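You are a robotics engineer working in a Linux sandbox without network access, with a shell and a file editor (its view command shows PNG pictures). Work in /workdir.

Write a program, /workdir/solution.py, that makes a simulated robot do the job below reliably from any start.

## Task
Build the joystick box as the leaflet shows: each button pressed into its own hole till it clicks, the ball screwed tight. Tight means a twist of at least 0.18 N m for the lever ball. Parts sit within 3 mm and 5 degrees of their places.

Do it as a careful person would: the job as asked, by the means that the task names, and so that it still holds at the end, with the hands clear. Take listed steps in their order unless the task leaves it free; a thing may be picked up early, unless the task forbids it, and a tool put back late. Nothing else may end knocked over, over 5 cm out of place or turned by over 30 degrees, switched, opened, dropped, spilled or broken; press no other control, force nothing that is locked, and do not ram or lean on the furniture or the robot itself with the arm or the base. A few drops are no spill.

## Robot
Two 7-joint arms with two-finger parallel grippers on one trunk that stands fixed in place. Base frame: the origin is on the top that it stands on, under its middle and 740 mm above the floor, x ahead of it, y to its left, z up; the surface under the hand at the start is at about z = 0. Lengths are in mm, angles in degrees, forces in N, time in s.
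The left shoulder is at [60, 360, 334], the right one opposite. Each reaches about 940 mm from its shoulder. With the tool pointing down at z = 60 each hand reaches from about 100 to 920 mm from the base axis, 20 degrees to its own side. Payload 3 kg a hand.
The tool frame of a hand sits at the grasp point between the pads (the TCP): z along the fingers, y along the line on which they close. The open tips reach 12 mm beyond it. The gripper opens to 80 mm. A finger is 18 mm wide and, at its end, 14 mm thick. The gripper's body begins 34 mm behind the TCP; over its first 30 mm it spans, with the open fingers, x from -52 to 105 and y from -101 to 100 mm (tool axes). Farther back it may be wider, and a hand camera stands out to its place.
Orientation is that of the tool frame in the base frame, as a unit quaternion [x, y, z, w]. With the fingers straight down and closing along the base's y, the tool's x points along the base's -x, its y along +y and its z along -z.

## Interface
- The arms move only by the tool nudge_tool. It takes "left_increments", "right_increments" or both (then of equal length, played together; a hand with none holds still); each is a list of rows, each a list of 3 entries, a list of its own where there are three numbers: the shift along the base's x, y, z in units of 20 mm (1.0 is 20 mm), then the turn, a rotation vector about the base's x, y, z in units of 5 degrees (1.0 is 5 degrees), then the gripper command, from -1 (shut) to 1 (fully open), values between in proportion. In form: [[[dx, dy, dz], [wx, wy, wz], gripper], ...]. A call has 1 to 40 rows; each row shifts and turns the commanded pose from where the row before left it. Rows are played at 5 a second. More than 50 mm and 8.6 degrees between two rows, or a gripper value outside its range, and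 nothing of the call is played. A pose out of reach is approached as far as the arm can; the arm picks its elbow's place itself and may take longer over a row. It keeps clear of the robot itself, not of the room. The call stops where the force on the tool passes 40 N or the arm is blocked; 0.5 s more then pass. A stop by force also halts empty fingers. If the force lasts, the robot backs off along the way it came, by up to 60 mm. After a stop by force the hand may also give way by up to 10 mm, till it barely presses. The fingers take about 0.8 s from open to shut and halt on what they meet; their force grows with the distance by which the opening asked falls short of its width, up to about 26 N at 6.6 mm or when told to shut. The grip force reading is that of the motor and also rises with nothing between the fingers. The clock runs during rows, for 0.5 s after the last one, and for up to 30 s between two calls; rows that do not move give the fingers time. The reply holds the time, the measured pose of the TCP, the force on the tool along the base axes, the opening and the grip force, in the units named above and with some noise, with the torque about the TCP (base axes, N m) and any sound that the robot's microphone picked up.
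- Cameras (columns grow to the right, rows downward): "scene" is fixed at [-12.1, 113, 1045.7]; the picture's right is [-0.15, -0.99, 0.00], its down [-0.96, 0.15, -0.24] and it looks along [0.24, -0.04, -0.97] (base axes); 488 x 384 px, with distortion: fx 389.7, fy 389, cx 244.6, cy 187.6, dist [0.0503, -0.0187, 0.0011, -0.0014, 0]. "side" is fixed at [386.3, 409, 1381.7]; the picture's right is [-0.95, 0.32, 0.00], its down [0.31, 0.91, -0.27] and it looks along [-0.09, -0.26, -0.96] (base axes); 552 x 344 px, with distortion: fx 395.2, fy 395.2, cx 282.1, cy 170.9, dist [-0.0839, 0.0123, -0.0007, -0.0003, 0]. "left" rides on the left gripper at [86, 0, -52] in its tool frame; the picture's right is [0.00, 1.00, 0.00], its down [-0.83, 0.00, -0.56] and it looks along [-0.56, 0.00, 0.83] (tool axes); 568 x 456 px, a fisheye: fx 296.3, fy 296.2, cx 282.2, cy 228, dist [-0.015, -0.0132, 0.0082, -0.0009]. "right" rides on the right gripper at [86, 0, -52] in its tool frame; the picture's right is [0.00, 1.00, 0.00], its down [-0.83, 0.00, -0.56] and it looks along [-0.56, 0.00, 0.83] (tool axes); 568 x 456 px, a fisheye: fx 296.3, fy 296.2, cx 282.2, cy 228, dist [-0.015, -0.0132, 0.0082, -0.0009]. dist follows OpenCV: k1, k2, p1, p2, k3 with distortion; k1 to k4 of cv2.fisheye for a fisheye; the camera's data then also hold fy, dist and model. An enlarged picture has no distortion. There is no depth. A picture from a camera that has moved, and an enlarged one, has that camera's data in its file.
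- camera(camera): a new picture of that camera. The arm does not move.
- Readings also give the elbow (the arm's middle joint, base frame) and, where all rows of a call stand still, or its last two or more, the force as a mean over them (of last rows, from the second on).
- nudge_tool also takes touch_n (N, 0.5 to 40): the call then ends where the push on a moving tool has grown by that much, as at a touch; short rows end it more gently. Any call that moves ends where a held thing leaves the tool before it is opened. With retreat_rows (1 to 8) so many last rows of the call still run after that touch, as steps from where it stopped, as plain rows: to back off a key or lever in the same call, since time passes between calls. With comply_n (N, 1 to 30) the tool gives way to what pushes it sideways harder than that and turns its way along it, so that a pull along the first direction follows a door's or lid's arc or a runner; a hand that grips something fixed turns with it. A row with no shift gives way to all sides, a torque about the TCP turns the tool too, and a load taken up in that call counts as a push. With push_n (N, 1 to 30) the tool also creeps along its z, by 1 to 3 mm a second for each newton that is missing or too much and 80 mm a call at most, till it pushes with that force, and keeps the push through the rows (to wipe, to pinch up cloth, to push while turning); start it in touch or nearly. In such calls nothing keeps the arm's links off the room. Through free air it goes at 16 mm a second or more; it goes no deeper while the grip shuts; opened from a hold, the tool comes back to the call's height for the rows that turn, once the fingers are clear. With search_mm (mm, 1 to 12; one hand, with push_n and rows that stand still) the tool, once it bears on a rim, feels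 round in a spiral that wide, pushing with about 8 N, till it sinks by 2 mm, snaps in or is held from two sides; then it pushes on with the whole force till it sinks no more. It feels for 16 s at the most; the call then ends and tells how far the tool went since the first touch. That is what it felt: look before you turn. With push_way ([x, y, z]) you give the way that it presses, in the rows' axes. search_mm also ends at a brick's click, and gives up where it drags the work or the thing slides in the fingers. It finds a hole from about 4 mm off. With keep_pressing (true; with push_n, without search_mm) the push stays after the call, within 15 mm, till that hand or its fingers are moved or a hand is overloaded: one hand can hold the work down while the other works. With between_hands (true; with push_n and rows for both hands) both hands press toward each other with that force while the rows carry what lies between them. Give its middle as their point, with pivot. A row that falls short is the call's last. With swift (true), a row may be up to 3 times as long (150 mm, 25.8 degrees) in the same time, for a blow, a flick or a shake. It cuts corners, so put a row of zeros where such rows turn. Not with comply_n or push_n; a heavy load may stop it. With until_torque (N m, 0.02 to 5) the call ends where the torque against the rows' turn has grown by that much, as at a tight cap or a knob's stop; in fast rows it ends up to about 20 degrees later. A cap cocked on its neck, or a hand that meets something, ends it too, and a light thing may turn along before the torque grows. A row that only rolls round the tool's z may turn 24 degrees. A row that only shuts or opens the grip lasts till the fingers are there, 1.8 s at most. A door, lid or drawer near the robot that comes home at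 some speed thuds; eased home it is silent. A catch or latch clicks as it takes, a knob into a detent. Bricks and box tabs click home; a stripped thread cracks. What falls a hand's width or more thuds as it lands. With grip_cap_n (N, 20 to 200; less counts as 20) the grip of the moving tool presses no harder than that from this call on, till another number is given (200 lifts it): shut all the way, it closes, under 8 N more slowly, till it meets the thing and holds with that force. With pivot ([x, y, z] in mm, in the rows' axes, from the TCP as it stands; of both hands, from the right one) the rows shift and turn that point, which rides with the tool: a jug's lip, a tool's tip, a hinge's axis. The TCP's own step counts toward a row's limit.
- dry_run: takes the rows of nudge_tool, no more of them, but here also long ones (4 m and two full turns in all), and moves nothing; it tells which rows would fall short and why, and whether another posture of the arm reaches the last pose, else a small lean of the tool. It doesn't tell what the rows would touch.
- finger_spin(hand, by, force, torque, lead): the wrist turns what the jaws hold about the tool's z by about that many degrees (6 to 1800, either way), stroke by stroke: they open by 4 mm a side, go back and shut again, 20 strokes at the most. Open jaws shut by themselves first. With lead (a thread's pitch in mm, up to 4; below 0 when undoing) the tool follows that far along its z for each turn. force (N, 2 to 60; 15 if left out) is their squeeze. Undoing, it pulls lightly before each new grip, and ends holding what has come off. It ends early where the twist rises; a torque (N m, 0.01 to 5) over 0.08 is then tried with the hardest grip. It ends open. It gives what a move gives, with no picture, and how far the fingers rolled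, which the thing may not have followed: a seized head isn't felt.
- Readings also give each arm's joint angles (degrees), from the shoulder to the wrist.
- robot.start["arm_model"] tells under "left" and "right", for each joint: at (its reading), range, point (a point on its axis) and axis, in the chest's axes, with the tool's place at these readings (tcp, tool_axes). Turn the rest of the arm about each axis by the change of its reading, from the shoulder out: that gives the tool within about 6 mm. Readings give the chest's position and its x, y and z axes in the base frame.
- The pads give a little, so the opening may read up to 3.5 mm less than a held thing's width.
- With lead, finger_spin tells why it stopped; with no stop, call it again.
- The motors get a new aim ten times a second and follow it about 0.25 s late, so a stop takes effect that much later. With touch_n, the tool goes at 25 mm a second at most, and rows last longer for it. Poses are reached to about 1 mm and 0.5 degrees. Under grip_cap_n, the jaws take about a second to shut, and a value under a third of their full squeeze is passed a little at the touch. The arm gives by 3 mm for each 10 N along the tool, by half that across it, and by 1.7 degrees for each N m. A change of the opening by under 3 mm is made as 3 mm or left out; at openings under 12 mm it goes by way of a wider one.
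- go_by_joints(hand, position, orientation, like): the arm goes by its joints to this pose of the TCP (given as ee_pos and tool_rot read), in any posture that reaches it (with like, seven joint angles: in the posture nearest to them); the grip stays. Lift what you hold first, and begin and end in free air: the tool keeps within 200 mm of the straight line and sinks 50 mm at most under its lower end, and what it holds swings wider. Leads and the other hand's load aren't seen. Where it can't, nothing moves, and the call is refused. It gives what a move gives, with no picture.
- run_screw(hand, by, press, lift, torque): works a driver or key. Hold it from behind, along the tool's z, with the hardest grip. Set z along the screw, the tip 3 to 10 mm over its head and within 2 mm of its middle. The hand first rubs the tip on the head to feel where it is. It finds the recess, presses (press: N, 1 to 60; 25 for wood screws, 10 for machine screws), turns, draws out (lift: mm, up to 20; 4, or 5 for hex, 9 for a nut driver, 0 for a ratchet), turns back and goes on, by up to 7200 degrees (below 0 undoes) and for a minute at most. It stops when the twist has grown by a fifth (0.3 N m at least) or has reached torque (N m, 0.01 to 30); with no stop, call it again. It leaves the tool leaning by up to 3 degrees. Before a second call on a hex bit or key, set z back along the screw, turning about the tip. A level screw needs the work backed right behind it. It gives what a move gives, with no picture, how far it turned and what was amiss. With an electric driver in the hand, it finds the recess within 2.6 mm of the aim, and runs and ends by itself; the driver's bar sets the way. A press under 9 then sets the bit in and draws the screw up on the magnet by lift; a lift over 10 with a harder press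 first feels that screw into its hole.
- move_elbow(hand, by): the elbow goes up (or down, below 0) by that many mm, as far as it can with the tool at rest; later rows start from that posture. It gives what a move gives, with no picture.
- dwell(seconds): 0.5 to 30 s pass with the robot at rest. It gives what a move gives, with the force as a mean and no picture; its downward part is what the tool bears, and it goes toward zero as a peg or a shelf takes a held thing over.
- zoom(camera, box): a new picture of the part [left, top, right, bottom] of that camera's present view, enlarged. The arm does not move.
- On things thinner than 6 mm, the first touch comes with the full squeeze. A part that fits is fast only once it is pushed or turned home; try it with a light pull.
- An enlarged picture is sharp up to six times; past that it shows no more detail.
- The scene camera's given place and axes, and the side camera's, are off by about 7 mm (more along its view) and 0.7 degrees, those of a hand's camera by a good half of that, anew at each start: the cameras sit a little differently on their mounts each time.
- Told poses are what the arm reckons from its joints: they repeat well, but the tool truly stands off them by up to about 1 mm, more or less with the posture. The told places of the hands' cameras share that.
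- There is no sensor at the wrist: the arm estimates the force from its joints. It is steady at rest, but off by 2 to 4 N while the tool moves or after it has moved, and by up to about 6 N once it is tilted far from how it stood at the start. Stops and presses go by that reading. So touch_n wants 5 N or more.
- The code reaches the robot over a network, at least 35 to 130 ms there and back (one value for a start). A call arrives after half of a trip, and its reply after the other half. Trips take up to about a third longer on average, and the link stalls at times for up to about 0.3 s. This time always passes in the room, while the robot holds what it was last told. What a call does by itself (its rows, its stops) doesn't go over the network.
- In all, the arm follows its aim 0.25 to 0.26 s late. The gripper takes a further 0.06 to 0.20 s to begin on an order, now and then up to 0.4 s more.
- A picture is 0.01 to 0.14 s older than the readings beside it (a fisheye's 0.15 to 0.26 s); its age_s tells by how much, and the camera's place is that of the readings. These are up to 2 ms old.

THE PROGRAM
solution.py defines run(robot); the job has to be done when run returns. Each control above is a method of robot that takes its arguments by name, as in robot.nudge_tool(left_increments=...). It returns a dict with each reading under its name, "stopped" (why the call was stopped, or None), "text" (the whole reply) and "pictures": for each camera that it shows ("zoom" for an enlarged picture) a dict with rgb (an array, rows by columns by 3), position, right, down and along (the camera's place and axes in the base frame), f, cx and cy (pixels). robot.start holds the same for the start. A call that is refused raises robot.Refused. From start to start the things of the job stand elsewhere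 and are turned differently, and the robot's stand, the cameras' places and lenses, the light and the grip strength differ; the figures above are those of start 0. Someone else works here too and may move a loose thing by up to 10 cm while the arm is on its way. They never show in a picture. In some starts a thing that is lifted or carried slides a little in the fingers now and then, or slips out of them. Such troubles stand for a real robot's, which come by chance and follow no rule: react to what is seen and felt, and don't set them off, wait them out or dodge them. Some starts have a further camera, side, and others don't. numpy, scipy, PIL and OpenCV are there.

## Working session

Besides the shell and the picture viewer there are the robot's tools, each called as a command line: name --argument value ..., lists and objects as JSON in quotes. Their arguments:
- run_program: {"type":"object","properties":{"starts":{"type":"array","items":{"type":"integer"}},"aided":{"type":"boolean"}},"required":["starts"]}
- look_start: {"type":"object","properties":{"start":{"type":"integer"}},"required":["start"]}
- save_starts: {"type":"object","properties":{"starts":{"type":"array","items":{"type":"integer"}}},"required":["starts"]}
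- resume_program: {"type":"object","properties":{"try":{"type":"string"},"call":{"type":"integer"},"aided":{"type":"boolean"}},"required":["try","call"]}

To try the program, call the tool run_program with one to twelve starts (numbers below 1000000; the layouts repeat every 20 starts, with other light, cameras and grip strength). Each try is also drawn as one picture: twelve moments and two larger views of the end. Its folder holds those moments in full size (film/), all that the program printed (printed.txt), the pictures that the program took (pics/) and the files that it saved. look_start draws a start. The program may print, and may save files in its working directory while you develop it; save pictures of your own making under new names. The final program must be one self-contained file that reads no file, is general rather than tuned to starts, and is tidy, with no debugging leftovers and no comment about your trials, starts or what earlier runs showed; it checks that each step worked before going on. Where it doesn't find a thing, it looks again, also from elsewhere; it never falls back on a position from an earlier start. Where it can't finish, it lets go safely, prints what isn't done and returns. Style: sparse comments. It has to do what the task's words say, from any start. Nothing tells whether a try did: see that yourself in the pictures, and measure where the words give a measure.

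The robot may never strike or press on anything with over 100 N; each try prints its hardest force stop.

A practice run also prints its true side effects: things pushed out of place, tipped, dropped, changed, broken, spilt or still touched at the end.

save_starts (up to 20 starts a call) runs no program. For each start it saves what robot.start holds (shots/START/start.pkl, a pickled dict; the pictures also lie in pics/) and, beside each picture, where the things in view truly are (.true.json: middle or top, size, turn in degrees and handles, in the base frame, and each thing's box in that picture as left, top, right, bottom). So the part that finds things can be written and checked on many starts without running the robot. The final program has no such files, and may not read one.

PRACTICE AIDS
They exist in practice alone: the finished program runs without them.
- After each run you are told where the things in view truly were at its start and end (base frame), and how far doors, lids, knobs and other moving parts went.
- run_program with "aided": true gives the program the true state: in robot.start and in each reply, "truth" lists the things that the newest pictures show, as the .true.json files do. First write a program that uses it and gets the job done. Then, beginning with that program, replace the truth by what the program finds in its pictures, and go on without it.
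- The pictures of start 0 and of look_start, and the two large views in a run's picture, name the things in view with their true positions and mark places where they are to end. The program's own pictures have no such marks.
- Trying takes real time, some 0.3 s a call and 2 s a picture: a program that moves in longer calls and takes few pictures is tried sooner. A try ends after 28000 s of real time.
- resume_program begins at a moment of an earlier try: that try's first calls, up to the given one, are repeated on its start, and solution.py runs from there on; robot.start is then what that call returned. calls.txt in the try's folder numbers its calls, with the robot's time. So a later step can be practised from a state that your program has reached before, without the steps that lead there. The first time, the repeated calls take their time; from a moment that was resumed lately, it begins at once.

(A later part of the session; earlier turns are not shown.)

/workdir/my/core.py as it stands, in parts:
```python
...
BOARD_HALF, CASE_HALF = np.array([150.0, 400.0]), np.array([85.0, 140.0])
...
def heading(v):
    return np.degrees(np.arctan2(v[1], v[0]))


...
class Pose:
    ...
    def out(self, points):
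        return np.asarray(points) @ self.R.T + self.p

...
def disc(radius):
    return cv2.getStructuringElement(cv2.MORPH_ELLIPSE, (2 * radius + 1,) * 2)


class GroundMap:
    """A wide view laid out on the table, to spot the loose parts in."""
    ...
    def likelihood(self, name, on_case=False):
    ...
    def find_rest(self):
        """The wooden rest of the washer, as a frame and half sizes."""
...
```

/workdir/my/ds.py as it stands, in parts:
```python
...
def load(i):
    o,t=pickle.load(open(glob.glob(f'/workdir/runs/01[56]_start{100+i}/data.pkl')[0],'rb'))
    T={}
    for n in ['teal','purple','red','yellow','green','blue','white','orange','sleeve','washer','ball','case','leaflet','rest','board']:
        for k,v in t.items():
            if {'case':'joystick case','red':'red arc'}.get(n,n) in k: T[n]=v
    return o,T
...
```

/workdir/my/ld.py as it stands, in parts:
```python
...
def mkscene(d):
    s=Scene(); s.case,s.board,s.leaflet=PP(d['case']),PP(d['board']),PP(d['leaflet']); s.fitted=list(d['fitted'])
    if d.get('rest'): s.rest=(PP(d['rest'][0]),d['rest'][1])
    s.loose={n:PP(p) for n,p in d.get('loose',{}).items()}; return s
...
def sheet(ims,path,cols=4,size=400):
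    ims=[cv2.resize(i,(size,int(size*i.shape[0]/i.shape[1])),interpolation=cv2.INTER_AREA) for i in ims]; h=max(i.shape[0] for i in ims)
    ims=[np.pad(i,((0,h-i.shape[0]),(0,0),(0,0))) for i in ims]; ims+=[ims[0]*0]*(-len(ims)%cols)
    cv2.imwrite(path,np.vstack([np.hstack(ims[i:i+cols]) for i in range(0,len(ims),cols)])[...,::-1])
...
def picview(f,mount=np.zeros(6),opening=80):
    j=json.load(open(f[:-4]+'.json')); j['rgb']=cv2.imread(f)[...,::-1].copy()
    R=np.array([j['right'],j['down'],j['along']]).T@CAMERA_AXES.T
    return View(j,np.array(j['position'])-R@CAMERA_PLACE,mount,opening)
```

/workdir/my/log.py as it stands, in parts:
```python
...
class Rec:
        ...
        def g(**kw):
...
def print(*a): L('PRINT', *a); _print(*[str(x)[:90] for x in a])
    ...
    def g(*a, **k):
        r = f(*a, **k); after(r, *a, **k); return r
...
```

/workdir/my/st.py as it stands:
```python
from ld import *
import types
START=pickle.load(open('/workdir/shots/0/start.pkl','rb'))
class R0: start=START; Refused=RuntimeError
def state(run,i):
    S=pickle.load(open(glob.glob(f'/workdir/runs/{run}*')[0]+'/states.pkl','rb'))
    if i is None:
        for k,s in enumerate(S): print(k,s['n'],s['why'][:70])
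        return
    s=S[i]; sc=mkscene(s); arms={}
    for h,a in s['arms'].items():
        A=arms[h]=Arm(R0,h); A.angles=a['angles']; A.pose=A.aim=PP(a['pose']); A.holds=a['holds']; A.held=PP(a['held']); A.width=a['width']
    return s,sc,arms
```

```bash
cd /workdir/my && cat > d17.py <<'EOF'
from st import *
S=pickle.load(open('/workdir/runs/041_start695/states.pkl','rb'))
for s in S[:3]: print(s['n'],s['rest'][0][0],heading(s['rest'][0][1][:,0]),s['rest'][1])
s,sc,arms=state('041_start695',0)
fs=sorted(f for f in glob.glob('/workdir/runs/041_start695/pics/*.png') if re.search('left|right',f)); print([f.split('/')[-1] for f in fs[:12]])
ims=[]
for f in fs[6:10]:
    h='left' if 'left' in f else 'right'; v=picview(f,s['arms'][h]['mount']); g=GroundMap(v,sc); r=g.find_rest(); print(f[-14:],r and (r[0].p,r[1]),g.white)
    im=(np.clip(g.colours*0.7,0,1)*255).astype(np.uint8)*g.open[...,None]; w=g.likelihood('wood')>0; im2=im.copy(); im2[w]=(255,0,255); ims+=[im[::-1,::-1],im2[::-1,::-1]]
sheet(ims,'/tmp/h.png',2,750)
EOF
python3 d17.py
```

```text
296 [ 510. -263.    0.] 89.99999999999999 [35. 22.]
392 [ 510. -264.    0.] 89.99999999999999 [36. 22.]
480 [ 510. -264.    0.] 89.99999999999999 [36. 22.]
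['000_left.png', '000_right.png', '009_left.png', '010_right.png', '022_left.png', '023_right.png', '105_left.png', '118_right.png', '139_left.png', '143_right.png', '159_left.png', '163_right.png']
s/105_left.png (array([ 512.2 , -263.84,    0.  ]), array([36.77, 23.02])) [0.59 0.55 0.55]
/118_right.png (array([326., 337.,   0.]), array([57., 22.])) [0.62 0.58 0.59]
s/139_left.png (array([ 508.12, -261.47,    0.  ]), array([40.32, 22.62])) [0.6  0.57 0.58]
/143_right.png (array([326., 311.,   0.]), array([31., 20.])) [0.61 0.57 0.57]
```

View /tmp/h.png

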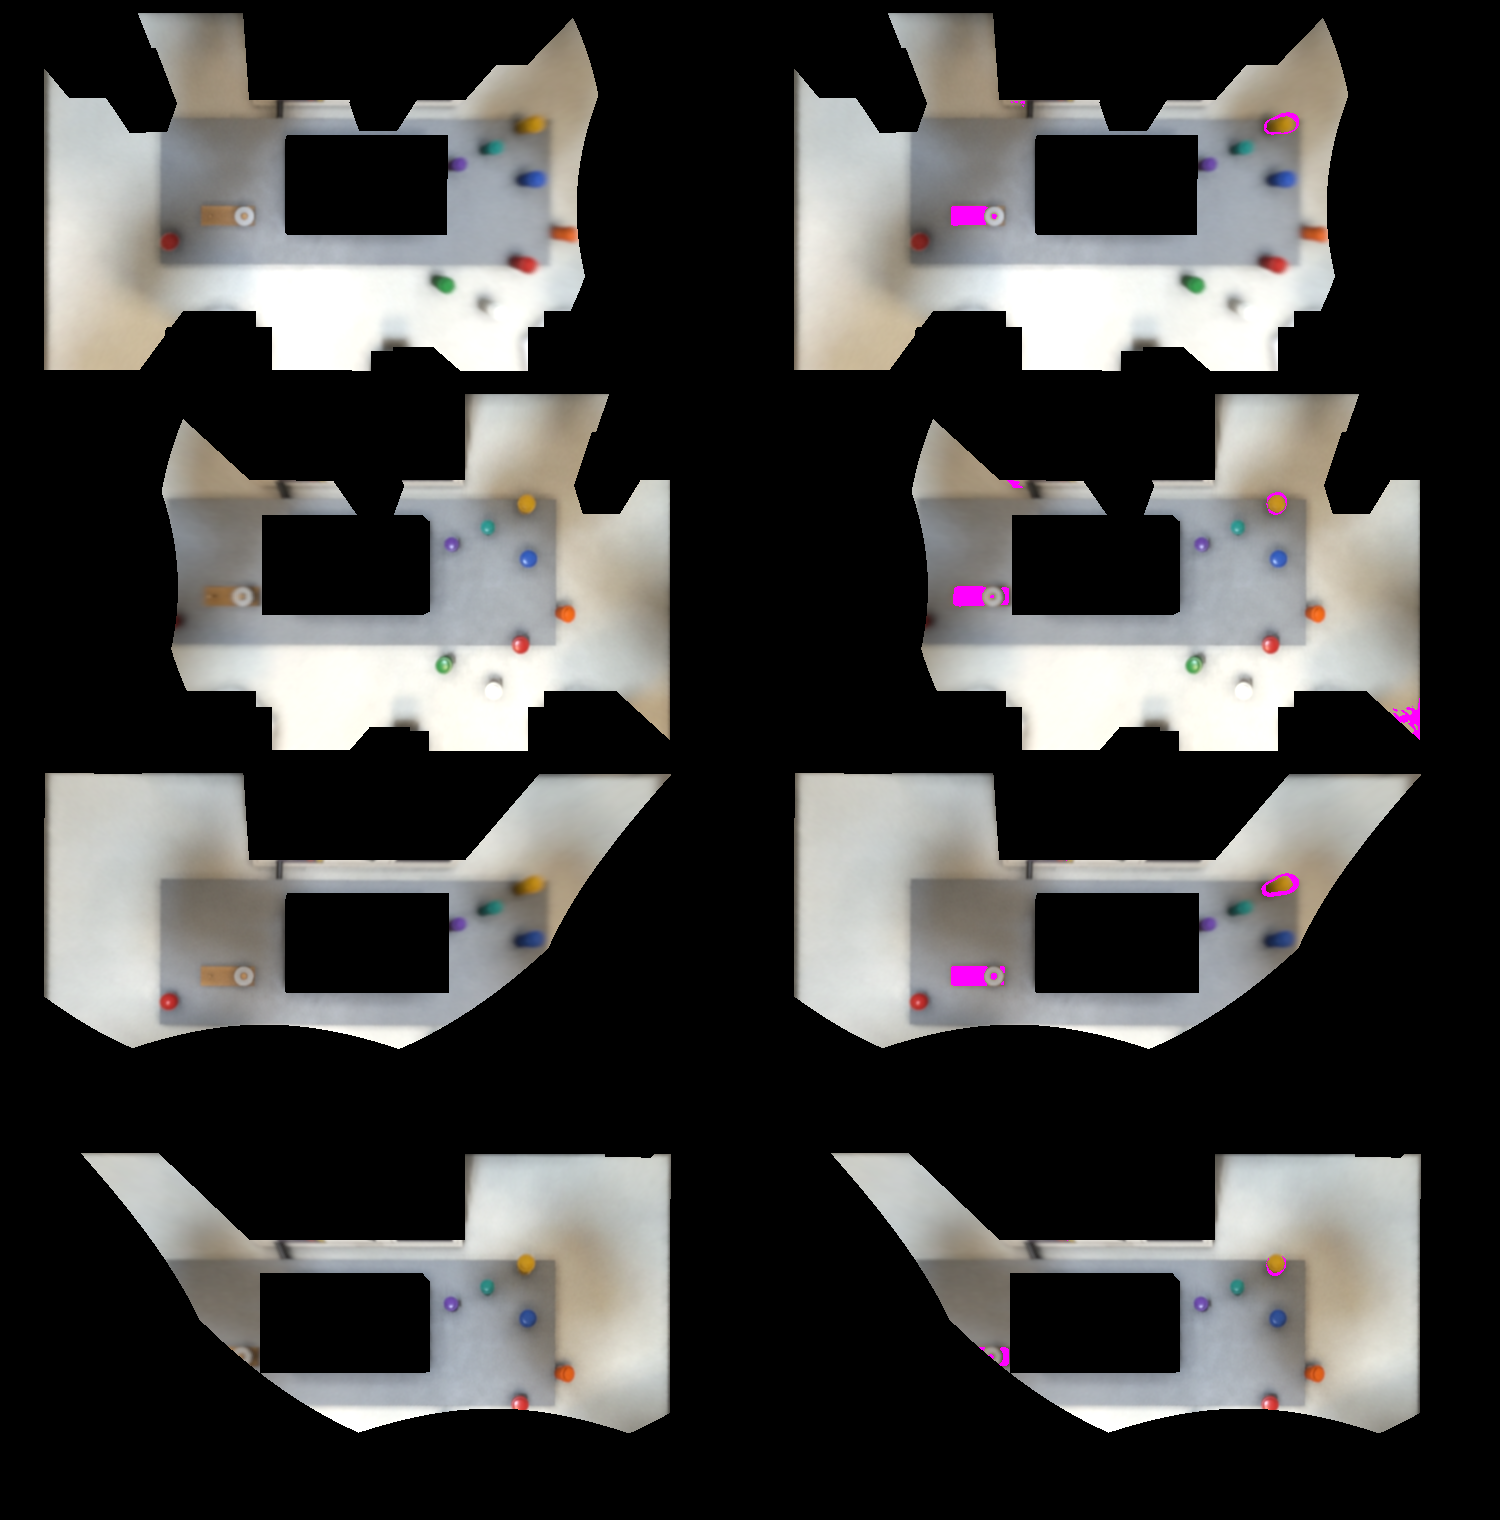

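```bash
cd /workdir/my && cat > d18.py <<'EOF'
from st import *
from multiprocessing import Pool
def one(d):
    try: e=pickle.load(open(d+'/dump.pkl','rb'))[0]
    except Exception: return []
    sc=mkscene(e); out=[]; M=[np.array([float(x) for x in re.search(r'mount \[([^\]]*)\]',l)[1].split()]) for l in open(d+'/log.txt') if ' mount ' in l and 'True' in l]
    if len(M)<2: return []
    fs=sorted((f for f in glob.glob(d+'/pics/*.png') if re.search(r'\d_(left|right)',f)),key=lambda f:int(f.split('/')[-1].split('_')[0]))
    for f in fs[2:10]:
        v=picview(f,M[0 if 'left' in f else 1]); g=GroundMap(v,sc); wood=g.likelihood('wood').astype(np.uint8)
        closed=cv2.morphologyEx(wood,cv2.MORPH_CLOSE,disc(8))
        for c in cv2.findContours(closed,cv2.RETR_EXTERNAL,cv2.CHAIN_APPROX_SIMPLE)[0]:
            flat=g.grid[c[:,0,1],c[:,0,0],:2].astype(np.float32); m,size,yaw=cv2.minAreaRect(flat)
            if 30<min(size)<55 and 55<max(size)<130:
                ins=cv2.drawContours(np.zeros_like(wood),[c],0,1,-1)>0; rel=np.array(m)-sc.board.p[:2]
                out.append((d[-12:],f[-14:],np.linalg.norm(rel-[-50,260])<50,max(size),min(size),wood[ins].sum()*4,g.steepness[ins].mean(),np.all(np.abs(rel)<BOARD_HALF)))
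    return out
D=sorted(glob.glob('/workdir/runs/03[3578]*')+glob.glob('/workdir/runs/04*'))
R=sum(Pool(2).map(one,D),[]); pickle.dump(R,open('/tmp/rest.pkl','wb'))
T=[r for r in R if r[2]]; print(len(D),len(T))
for k in (3,4,5,6): print(np.percentile([r[k] for r in T],[0,5,10,25,50,75,100]))
for r in R:
    if not r[2]: print(r[0],r[1],'%.0f %.0f %d %.2f'%r[3:7],r[7])
for lim in (1500,1800,2000,2200): print(lim,len({r[0] for r in T if r[5]>lim and r[3]>70}),len({r[0] for r in R}))
EOF
OMP_NUM_THREADS=1 python3 d18.py
```

```text
42 287
[ 56.    63.92  77.31  90.   104.   106.   128.  ]
[32. 34. 36. 36. 38. 38. 40.]
[ 392.   816.4 2050.4 2464.  2700.  2804.  4388. ]
[0.6  0.6  0.63 0.64 0.95 0.98 1.  ]
033_start608 /108_right.png 67 54 1136 0.72 False
033_start610 /114_right.png 84 42 392 0.71 False
033_start612 /110_right.png 68 46 364 0.71 False
033_start614 /009_right.png 90 46 756 0.71 False
035_start601 /013_right.png 74 38 332 0.71 False
035_start601 /119_right.png 78 44 816 0.72 False
035_start601 /524_right.png 88 52 1564 0.72 False
035_start624 /009_right.png 85 38 1008 0.79 False
035_start625 s/009_left.png 64 34 700 0.58 False
035_start625 s/110_left.png 62 32 416 0.58 False
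035_start625 /126_right.png 82 36 1184 0.66 False
035_start625 s/145_left.png 63 37 1256 0.56 False
035_start627 /116_right.png 88 38 792 0.72 False
035_start634 /114_right.png 78 52 336 0.71 False
035_start634 /409_right.png 62 37 168 0.71 False
037_start672 s/179_left.png 126 36 852 0.94 False
038_start681 /010_right.png 70 54 1552 0.72 False
038_start681 /123_right.png 72 54 1756 0.72 False
038_start682 s/016_left.png 67 40 632 0.62 True
038_start683 /010_right.png 112 44 1540 0.70 False
038_start683 s/018_left.png 65 37 472 0.59 True
038_start685 s/020_left.png 79 38 528 0.57 True
038_start686 s/299_left.png 122 40 1228 0.71 False
040_start695 s/009_left.png 68 42 876 0.61 True
040_start695 /010_right.png 80 36 1020 0.71 False
040_start695 s/022_left.png 77 41 1324 0.58 True
040_start695 s/103_left.png 72 42 936 0.62 True
040_start695 /119_right.png 84 52 1912 0.71 False
040_start695 s/139_left.png 75 41 1252 0.58 True
041_start695 s/009_left.png 68 42 952 0.62 True
041_start695 /010_right.png 74 34 944 0.71 False
041_start695 s/022_left.png 77 41 1364 0.58 True
041_start695 s/105_left.png 70 42 944 0.61 True
041_start695 /118_right.png 82 52 1548 0.71 False
041_start695 s/139_left.png 78 41 1332 0.58 True
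041_start715 /112_right.png 72 32 248 0.71 False
041_start735 s/021_left.png 73 39 620 0.59 True
041_start735 s/376_left.png 77 33 468 0.28 True
041_start735 s/392_left.png 76 37 576 0.28 True
041_start755 s/029_left.png 73 41 780 0.59 True
041_start755 s/377_left.png 89 32 572 0.27 True
041_start755 s/394_left.png 74 36 540 0.27 True
041_start775 /009_right.png 72 42 724 0.93 True
041_start775 s/018_left.png 74 36 712 0.60 True
041_start775 /110_right.png 69 41 556 0.93 True
041_start775 /281_right.png 97 49 1020 0.92 True
1500 42 42
1800 42 42
2000 42 42
2200 42 42
```

```bash
cd /workdir && wc -l src/*.py && cat src/a_head.py src/d_scene.py
```

```text
   93 src/a_head.py
  149 src/b_shapes.py
  186 src/c_view.py
  343 src/d_scene.py
  224 src/e_arm.py
  337 src/f_plan.py
  500 src/g_job.py
 1832 total
"""Assembles the joystick box: eight buttons, then sleeve, dust washer and lever ball."""
from contextlib import suppress
from dataclasses import dataclass
from functools import lru_cache
from itertools import product

import cv2
import numpy as np
from scipy.ndimage import gaussian_filter1d
from scipy.optimize import least_squares
from scipy.spatial.transform import Rotation

UP = np.array([0.0, 0.0, 1.0])
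TOOL_DOWN = np.diag([-1.0, 1.0, -1.0])

# The kit, in mm. Places on the case are from the middle of its top.
BOARD_TOP, CASE_TOP = 9.0, 59.0
BOARD_HALF, CASE_HALF = np.array([150.0, 400.0]), np.array([85.0, 140.0])
SHAFT, SHAFT_HEIGHT = np.array([-12.0, 88.0, 0.0]), 41.0
HOLES = {"teal": (58, 44), "purple": (58, 4),
         "red": (4, -4), "yellow": (16, -46), "green": (12, -88),
         "blue": (-40, -4), "white": (-28, -46), "orange": (-32, -88)}
SMALL_BUTTONS = ("teal", "purple")
STEPS = [*HOLES, "sleeve", "washer", "ball"]


class Trouble(Exception):
    """A step did not go as planned."""


class Blocked(Trouble):
    """An arm cannot get where it should."""


def unit(v):
    return v / (np.linalg.norm(v, axis=-1, keepdims=True) + 1e-12)


def turn(vector):
    return Rotation.from_rotvec(vector, degrees=True).as_matrix()


def turn_between(first, second):
    return Rotation.from_matrix(second @ first.T).as_rotvec(degrees=True)


def angle(a, b):
    return np.degrees(np.arccos(np.clip(unit(a) @ unit(b), -1, 1)))


def swing(a, b):
    """Rotation vector of the shortest turn from direction a to direction b."""
    return unit(np.cross(a, b)) * angle(a, b)


def wrap(degrees):
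    return (degrees + 180) % 360 - 180


def heading(v):
    return np.degrees(np.arctan2(v[1], v[0]))


def tool_axes(yaw, pitch=0.0):
    return turn(UP * yaw) @ turn([0, pitch, 0]) @ TOOL_DOWN


@dataclass
class Pose:
    p: np.ndarray
    R: np.ndarray

    def __matmul__(self, other):
        return Pose(self.out(other.p), self.R @ other.R)

    def inverse(self):
        return Pose(-self.p @ self.R, self.R.T)

    def out(self, points):
        return np.asarray(points) @ self.R.T + self.p

    def into(self, points):
        return (np.asarray(points) - self.p) @ self.R

    def shifted(self, shift):
        return Pose(self.p + shift, self.R)

    def nudged(self, change):
        return Pose(self.p + change[:3], turn(change[3:]) @ self.R)

    @property
    def axis(self):
        return self.R[:, 2]


SHOULDERS = {"left": np.array([60.0, 360.0, 334.0]), "right": np.array([60.0, -360.0, 334.0])}
MAST_BOXES = [((-200, -26, 95), (88, 26, 130)), ((-200, -30, 95), (20, 30, 2000))]
WASHER_REST = 21.0
# The room, from the middle of the board.
SIDE_WALLS, FAR_WALL, DOOR_KNOB = 636.0, 362.0, ((318, -425, 155), (400, -357, 390))
HUES = {"red": (-15, 10), "ball": (-15, 10), "orange": (10, 25), "wood": (25, 38), "yellow": (38, 65),
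        "green": (95, 155), "teal": (155, 203), "blue": (205, 240), "purple": (242, 300)}
LOOKALIKES = {"red": "ball", "ball": "red", "white": "washer", "washer": "white"}


class Scene:
    """What is known of the workplace."""

    def __init__(self):
        self.case = self.board = self.leaflet = self.rest = None
        self.loose = {}
        self.fitted = []

    def seat(self, name):
        """Where a part's middle belongs."""
        if name in HOLES:
            return self.case.out([*HOLES[name], -5.0])
        above = 32.0 if name == "ball" else 0.0
        return self.case.out(SHAFT + UP * (above + SHAPES[name].half_height))

    def floor_gap(self, points):
        """How far each point is from the table, the board, the washer's rest and the top of the case."""
        gaps = [points[..., 2], box_gap(self.board.into(points), [*-BOARD_HALF, -30], [*BOARD_HALF, 0]),
                box_gap(self.case.into(points), [*-CASE_HALF, -60], [*CASE_HALF, 0])]
        if self.rest is not None:
            frame, half = self.rest
            gaps.append(box_gap(frame.into(points), [*-half, 0], [*half, 14]))
        return np.min(gaps, axis=0)

    def leaflet_gap(self, points):
        return box_gap(self.leaflet.into(points) @ LEAFLET_SLOPE, [6, -LEAFLET_HALF_WIDTH, -300],
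                       [LEAFLET_LENGTH, LEAFLET_HALF_WIDTH, 0])

    def ground_gap(self, points):
        """How far each point is from all that a part can rest on."""
        gap = np.minimum(self.floor_gap(points), self.leaflet_gap(points))
        if points[..., 2].max() > CASE_TOP - 5:
            for name in HOLES:
                hole = self.case.into(points) - [*HOLES[name], 0]
                if name in self.fitted:
                    gap = np.minimum(gap, cylinder_gap(hole, hole_radius(name) + 2, -5, 6))
                    gap = np.minimum(gap, cylinder_gap(hole, hole_radius(name) - 3, -5, 9.5))
                else:
                    gap = np.maximum(gap, hole_radius(name) - np.hypot(hole[..., 0], hole[..., 1]))
        return gap

    def is_over_case(self, points):
        return np.all(np.abs(self.case.into(points)[..., :2]) < CASE_HALF, axis=-1)

    def floor(self, points):
        is_over_board = np.all(np.abs(self.board.into(points)[..., :2]) < BOARD_HALF, axis=-1)
        return np.where(self.is_over_case(points), self.case.p[2], self.board.p[2] * is_over_board)

    def is_flat(self, near, radius):
        rings = np.vstack([circle(near, r, 16) for r in (radius, radius / 2)])[:, :3]
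        rings[:, 2] = self.floor(near) + 5
        return np.abs(self.ground_gap(rings) - 5).max() < 0.1

    def is_over_rest(self, point):
        return self.rest is not None and np.all(np.abs(self.rest[0].into(point)[:2]) < self.rest[1] + [25, 0])

    def gap(self, points, without=None):
        """How far each point is from all that stands on the table, and from the walls."""
        on_case, on_board = self.case.into(points), self.board.into(points)
        lever = (18, 0, 66) if "ball" in self.fitted else (7, 0, SHAFT_HEIGHT)
        gaps = [self.leaflet_gap(points),
                SIDE_WALLS - np.abs(on_board[..., 1]), FAR_WALL - on_board[..., 0], box_gap(on_board, *DOOR_KNOB),
                box_gap(on_case, [*-CASE_HALF, -60], [*CASE_HALF, -2]),
                cylinder_gap(on_case - SHAFT, *lever),
                cylinder_gap(points, 50, 0, 95),
                *(box_gap(points, *box) for box in MAST_BOXES),
                *(cylinder_gap(points - shoulder, 87, -400, 60) for shoulder in SHOULDERS.values())]
        if self.rest is not None and without != "washer":
            frame, half = self.rest
            gaps.append(box_gap(frame.into(points), [-half[0], -8, 0], [half[0], 8, 25]))
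        placed = {name: Pose(self.seat(name), np.eye(3)) for name in self.fitted if name in HOLES}
        for name, pose in {**self.loose, **placed}.items():
            if name != without:
                shape = SHAPES[name]
                gaps.append(cylinder_gap(pose.into(points), shape.radius, -shape.half_height, shape.half_height))
        return np.min(gaps, axis=0)

    def can_rest(self, name, pose):
        shape = SHAPES[name]
        if name == "ball":
            return abs(self.ground_gap(pose.p) - shape.radius) < 5
        if abs(pose.axis[2]) > 0.999:
            foot = self.ground_gap(pose.out(shape.skin * [0.8, 0.8, 1])).min()
            below = self.ground_gap(pose.p - UP * (shape.half_height - 4))
            return foot > -2 and (below < 6 or name == "washer")
        if self.is_flat(pose.p, shape.radius + 4):
            return abs(pose.axis[2]) < 0.3
        return pose.axis[2] < 0.99 and self.contact_gaps(name, pose).max() < 2.5

    def screens(self):
        return [(self.case, np.r_[-CASE_HALF, -50], np.r_[CASE_HALF, -0.1]),
                (self.board, np.r_[-BOARD_HALF, -9], np.r_[BOARD_HALF, -1.5])]

    def contact_gaps(self, name, pose):
        """A tilted part must bear on something at both sides of its middle."""
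        skin = pose.out(SHAPES[name].skin)
        gaps, is_ahead = self.ground_gap(skin), (skin - pose.p)[:, :2] @ pose.axis[:2] > 0
        return np.array([gaps[is_ahead].min(), gaps[~is_ahead].min()])

    def resting(self, name, near, sight, axis):
        """The pose of a part with this axis that rests on the ground, on the line of sight through near."""
        pose = pose_along(near, axis)
        for _ in range(6):
            pose = pose.shifted(-sight / sight[2] * self.ground_gap(pose.out(SHAPES[name].skin)).min())
        return pose


def find_board(views, case):
    start, screen = Pose(np.r_[case.p[:2], BOARD_TOP], case.R), (case, np.r_[-CASE_HALF, -50], np.r_[CASE_HALF, 0])
    return fit_level(views, rectangle(BOARD_HALF, 12), start, (40, 20, 10, 5, 3, 2), [screen], leeway=0.001)


def find_leaflet(views, case):
    """Finds the leaflet by the dark panel in its lower right corner."""
    inner, outer = (on_leaflet(rectangle(PANEL_HALF + rim, 12, PANEL_MIDDLE))[:, :3] for rim in (-4, 4))
    x, y = np.meshgrid(np.arange(100, 330, 4), np.arange(-300, 300, 4), indexing="ij")
    feet = np.c_[x.ravel(), y.ravel(), np.zeros(x.size)] + [*case.p[:2], 0]
    score = 0
    for view in views:
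        dark, light = (view.colours(feet[:, None] + ring).mean(-1) for ring in (inner, outer))
        contrast = 1 - np.percentile(dark, 75, axis=1) / (np.percentile(light, 25, axis=1) + 0.01)
        score = score + np.maximum(contrast, 0) * view.sees(feet + inner.mean(0))
    sheet = rectangle((150.5, LEAFLET_HALF_WIDTH), 10, (156.5, 0))
    edges = on_leaflet(np.vstack([rectangle(PANEL_HALF, 3, PANEL_MIDDLE), sheet]))
    return fit_level(views, edges, Pose(feet[score.argmax()], np.eye(3)), (8, 6, 4, 3, 2))


def hue_and_saturation(colours):
    hsv = cv2.cvtColor(np.ascontiguousarray(colours, np.float32), cv2.COLOR_RGB2HSV)
    return (hsv[..., 0] + 40) % 360 - 40, hsv[..., 1], hsv[..., 2]


def has_colour(name, colours):
    """Which of these white-balanced colours suit a part."""
    hue, saturation, value = hue_and_saturation(colours)
    if name in HUES:
        return (hue > HUES[name][0]) & (hue < HUES[name][1]) & (saturation > 0.28)
    return (saturation < 0.3) & (value > 0.45)


def disc(radius):
    return cv2.getStructuringElement(cv2.MORPH_ELLIPSE, (2 * radius + 1,) * 2)


class GroundMap:
    """A wide view laid out on the table, to spot the loose parts in."""
    STEP = 2

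    def __init__(self, view, scene):
        self.grid = grid = ground_grid(20, self.STEP)
        self.on_case = scene.is_over_case(grid)
        grid[self.on_case, 2] = CASE_TOP + 12
        sheet = Pose(scene.leaflet.p, scene.leaflet.R @ LEAFLET_SLOPE)
        screens = [(scene.case, np.r_[-CASE_HALF - 5, -52], np.r_[CASE_HALF + 5, 3]),
                   (scene.case, SHAFT - [7, 7, 0], SHAFT + [7, 7, SHAFT_HEIGHT]),
                   (sheet, np.array([8, -216, -300]), np.array([320, 216, 2])),
                   (ORIGIN, np.array([-60, -58, 0]), np.array([58, 58, 80])),
                   (ORIGIN, np.array([-60, -36, 60]), np.array([92, 36, 175]))]
        for shoulder in SHOULDERS.values():
            base = Pose(shoulder * [1, 1, 0], np.eye(3))
            screens += [(base, np.array([-160, -104, 0]), np.array([45, 104, 30])),
                        (base, np.array([-160, -72, 0]), np.array([78, 72, 400]))]
        on_board = scene.board.into(grid)[..., :2]
        seen = view.sees(grid, screens) & np.all(np.abs(on_board) < [FAR_WALL - 5, SIDE_WALLS - 10], axis=-1)
        for name in set(scene.fitted) & set(HOLES):
            seen &= np.linalg.norm((grid - scene.seat(name))[..., :2], axis=-1) > SHAPES[name].radius
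        self.open, self.on_case = seen & ~self.on_case, seen & self.on_case
        colours = view.colours(grid)
        self.white = np.median(colours[self.open], axis=0) if self.open.any() else np.ones(3)
        self.colours = colours / self.white
        self.steepness = unit(view.eye.p - grid)[..., 2]

    def likelihood(self, name, on_case=False):
        area = self.on_case if on_case else self.open
        _, saturation, value = hue_and_saturation(self.colours)
        if name == "sleeve":
            around = cv2.morphologyEx(value, cv2.MORPH_CLOSE, disc(9))
            return np.clip(2 - (2 if on_case else 2.5) * value / (around + 0.01), 0, 1) * (saturation < 0.45) * area
        if name in HUES or on_case:
            return (has_colour(name, self.colours) & (value > 0.5 * on_case) & area).astype(np.float32)
        other = cv2.dilate(((saturation > 0.55) | (value < 0.3) | ~self.open).astype(np.uint8), disc(3))
        slope = np.dstack(np.gradient(cv2.GaussianBlur(np.log(value + 0.05), (0, 0), 0.8)))
        slope *= (((other == 0) & (saturation < 0.3)) / np.hypot(0.03, np.linalg.norm(slope, axis=-1)))[..., None]
        xx, xy, yy = (cv2.GaussianBlur(slope[..., i] * slope[..., j], (0, 0), 5) for i, j in ((0, 0), (0, 1), (1, 1)))
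        return 2.5 * (xx + yy - np.hypot(xx - yy, 2 * xy))

    def spots(self, name, steepness, on_case):
        """The likeliest places of a part among those seen at least that steeply."""
        radius = round(SHAPES[name].radius / self.STEP)
        kernel = disc(radius).astype(np.float32)
        score = cv2.filter2D(self.likelihood(name, on_case).astype(np.float32), -1, kernel / kernel.sum())
        score = cv2.GaussianBlur(score, (0, 0), radius / 3) * self.steepness ** 2
        spots = []
        while len(spots) < 4 and score.max() > (0.25 if name in ("white", "washer") else 0.12):
            row, column = np.unravel_index(score.argmax(), score.shape)
            spots.append((self.steepness[row, column], self.grid[row, column]))
            cv2.circle(score, (int(column), int(row)), 15, 0, -1)
        return [spot for seen, spot in spots if seen >= steepness]

    def find_rest(self):
        """The wooden rest of the washer, as a frame and half sizes."""
        wood = cv2.morphologyEx(self.likelihood("wood").astype(np.uint8), cv2.MORPH_CLOSE, disc(8))
        for contour in cv2.findContours(wood, cv2.RETR_EXTERNAL, cv2.CHAIN_APPROX_SIMPLE)[0]:
            flat = self.grid[contour[:, 0, 1], contour[:, 0, 0], :2].astype(np.float32)
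            middle, size, yaw = cv2.minAreaRect(flat)
            if 30 < min(size) < 55 and 55 < max(size) < 130:
                return Pose(np.r_[middle, 0], turn(UP * (yaw + 90 * (size[0] < size[1])))), np.sort(size)[::-1] / 2 + 2
        return None


def fit_part(view, name, start, reaches, doubts, screens=()):
    """Fits a part's outline to a view. Gives its pose and the support for it."""
    x = np.zeros(6)
    for reach in reaches:
        pose = start.nudged(x)
        match = Match(view, pose, SHAPES[name].outline(pose.into(view.eye.p)), reach, screens)
        x = robust_step(lambda x: match.misses(start.nudged(x)), match.weight,
                        lambda x: np.r_[doubts(start.nudged(x)), x[3:] @ start.axis, x[:3] / 30], x, reach)
    pose = start.nudged(x)
    return pose, match.support(pose, max(0.4, 1.6 / match.scale)) * min(1, match.share / 0.5)


def rough_scores(view, name, poses, reach, screens=()):
    """Slides the outline of each pose over the picture. Gives the best score and place of each."""
    if not poses:
        return []
    scale = view.scale(poses[0].p)
    image = cv2.GaussianBlur(tones(view.light), (0, 0), max(0.5, 0.35 * scale))
    slopes = np.stack(np.gradient(image, axis=(1, 0)), -1) * scale
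    span = np.arange(-reach, reach + 0.1, 1.0)
    moves = np.stack(np.meshgrid(span, span), -1).reshape(-1, 2) @ view.eye.R[:, :2].T
    sight = poses[0].p - view.eye.p
    moves -= moves[:, 2:] * sight / sight[2]
    results = []
    for pose in poses:
        edges = SHAPES[name].outline(pose.into(view.eye.p))
        edges = edges[view.sees(pose.out(edges[:, :3]), screens)]
        points = pose.out(edges[:, :3])
        pixels = view.project(points)
        along = unit(view.project(points + 0.05 * edges[:, 3:] @ pose.R.T) - pixels)
        at = pixels + (view.project(pose.p + moves) - view.project(pose.p))[:, None]
        at = np.clip(np.round(at).astype(int), 0, np.array(image.shape[1::-1]) - 1)
        slope = slopes[at[..., 1], at[..., 0]]
        across = ((slope[..., 0] * along[:, 1:] - slope[..., 1] * along[:, :1]) ** 2).sum(-1)
        score = (across ** 2 / ((slope ** 2).sum((-1, -2)) + 1e-9) / (across + 0.05 ** 2)).sum(1) / (len(edges) + 30)
        results.append((score.max(), pose.shifted(moves[score.argmax()])))
    return sorted(results, key=lambda result: -result[0])


def tilted(tilt, bearing):
    return turn(UP * bearing) @ turn([0, tilt, 0]) @ UP


def colour_share(view, name, pose, white, screens):
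    """How much of what should show a part's colour does so."""
    points = pose.out(SHAPES[name].skin * 0.8)
    points = points[view.sees(points, screens)]
    if not len(points):
        return 0.0
    colours = view.colours(points[None]) / white
    if name != "sleeve":
        return has_colour(name, colours).mean()
    around = view.colours(pose.out(SHAPES[name].skin * [2.2, 2.2, 1.5])[None]) / white
    return np.mean(colours.max(-1) < min(0.65, 0.75 * np.percentile(around.max(-1), 75)))


def find_ball_axis(view, middle, screens=()):
    """The axis of the ball, if the dark hole in its foot shows."""
    slants = np.array([(bearing, tilt) for tilt in range(0, 70, 3) for bearing in range(0, 360, 3)])
    frames = turn(swing(UP, view.eye.p - middle)) @ Rotation.from_euler("ZY", slants, degrees=True).as_matrix()
    rings = np.vstack([circle(UP * SHAPES["ball"].half_height, radius, 12)[:, :3] for radius in (1.8, 4.8)])
    points = middle + rings @ frames.transpose(0, 2, 1)
    colours = view.colours(points)
    hole, around = np.split(np.sort(colours[..., 0].reshape(-1, 2, 12)), 2, axis=1)
    is_red = (colours[:, 12:, 0] > 1.2 * colours[:, 12:, 1]).mean(1) > 0.8
    contrast = 1 - (hole[:, 0, -3] + 0.02) / (around[:, 0, 1] + 0.02)
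    contrast *= is_red & view.sees(points, screens).all(1)
    best = contrast > max(0.15, 0.8 * contrast.max())
    return -unit(frames[best, :, 2].mean(0)) if best.any() else None


def resting_poses(scene, name, near, sight):
    """The ways in which a part can rest on the line of sight through near, in groups of like ones."""
    shape = SHAPES[name]
    if name == "ball":
        return [[scene.resting(name, near, sight, UP)]]

    def standing_on(base, axis):
        pose = pose_along(near, axis)
        return pose.shifted(sight / sight[2] * (base - pose.out(shape.skin)[:, 2].min()))

    flat = scene.is_flat(near, shape.radius + 15)
    bases = [scene.floor(near)] if flat or scene.is_over_case(near) else [0, BOARD_TOP]
    if name == "washer" and (scene.rest is None or scene.is_over_rest(near)):
        bases = [WASHER_REST] + bases
    tilts = {"washer": [], "sleeve": [90]}.get(name, [83])
    if not flat:
        tilts += {"washer": [12, 24], "sleeve": [76, 62]}.get(name, [22, 65, 105, 158])
        tilts += [10, 45, 135] * bool(scene.is_over_case(near))
    axes = [tilted(tilt, bearing) for tilt in tilts for bearing in range(0, 360, 12)]
    return [[standing_on(base, axis) for base in bases for axis in ((UP, -UP) if name in HOLES else (UP,))],
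            [scene.resting(name, near, sight, axis) for axis in axes],
            [standing_on(0, axis) for axis in axes if 0 in bases and not flat]]


def examine(view, scene, name, near, white, reach=9, like=None):
    """The pose of a loose part that lies about at near, and the support for it."""
    shape = SHAPES[name]
    groups = [[like]] if like else resting_poses(scene, name, near, unit(near - view.eye.p))
    starts = [pose for group in groups for _, pose in rough_scores(view, name, group, reach, scene.screens())[:4]]
    fits = [(0, starts[0])]
    for start in starts:
        is_level, flat = abs(start.axis[2]) > 0.999, scene.is_flat(start.p, shape.radius + 4)

        def doubts(pose):
            if name == "ball":
                return np.r_[scene.ground_gap(pose.p) - shape.radius + 1, (pose.axis - start.axis) / 0.005]
            if is_level:
                return np.r_[(pose.p[2] - start.p[2]) / 0.3, (pose.axis - start.axis) / 0.005]
            return np.r_[scene.contact_gaps(name, pose) / (0.4 if flat else 1.0),
                         (pose.axis - start.axis) / [0.2, 0.2, 0.01 if flat else 0.1]]

        pose, support = fit_part(view, name, start, (2.5, 2, 1.5, 1, 0.7), doubts, scene.screens())
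        support *= min(1, colour_share(view, name, pose, white, scene.screens()) / 0.85)
        if is_level and name != "ball":
            pose = pose.shifted(UP * (start.p[2] - pose.p[2]))
        if scene.can_rest(name, pose):
            fits.append((support + (0.025 + 0.025 * pose.axis[2] if is_level else 0), pose))
    support, pose = max(fits, key=lambda fit: fit[0])
    axis = find_ball_axis(view, pose.p) if name == "ball" else None
    return pose if axis is None else pose_along(pose.p, axis), support
```

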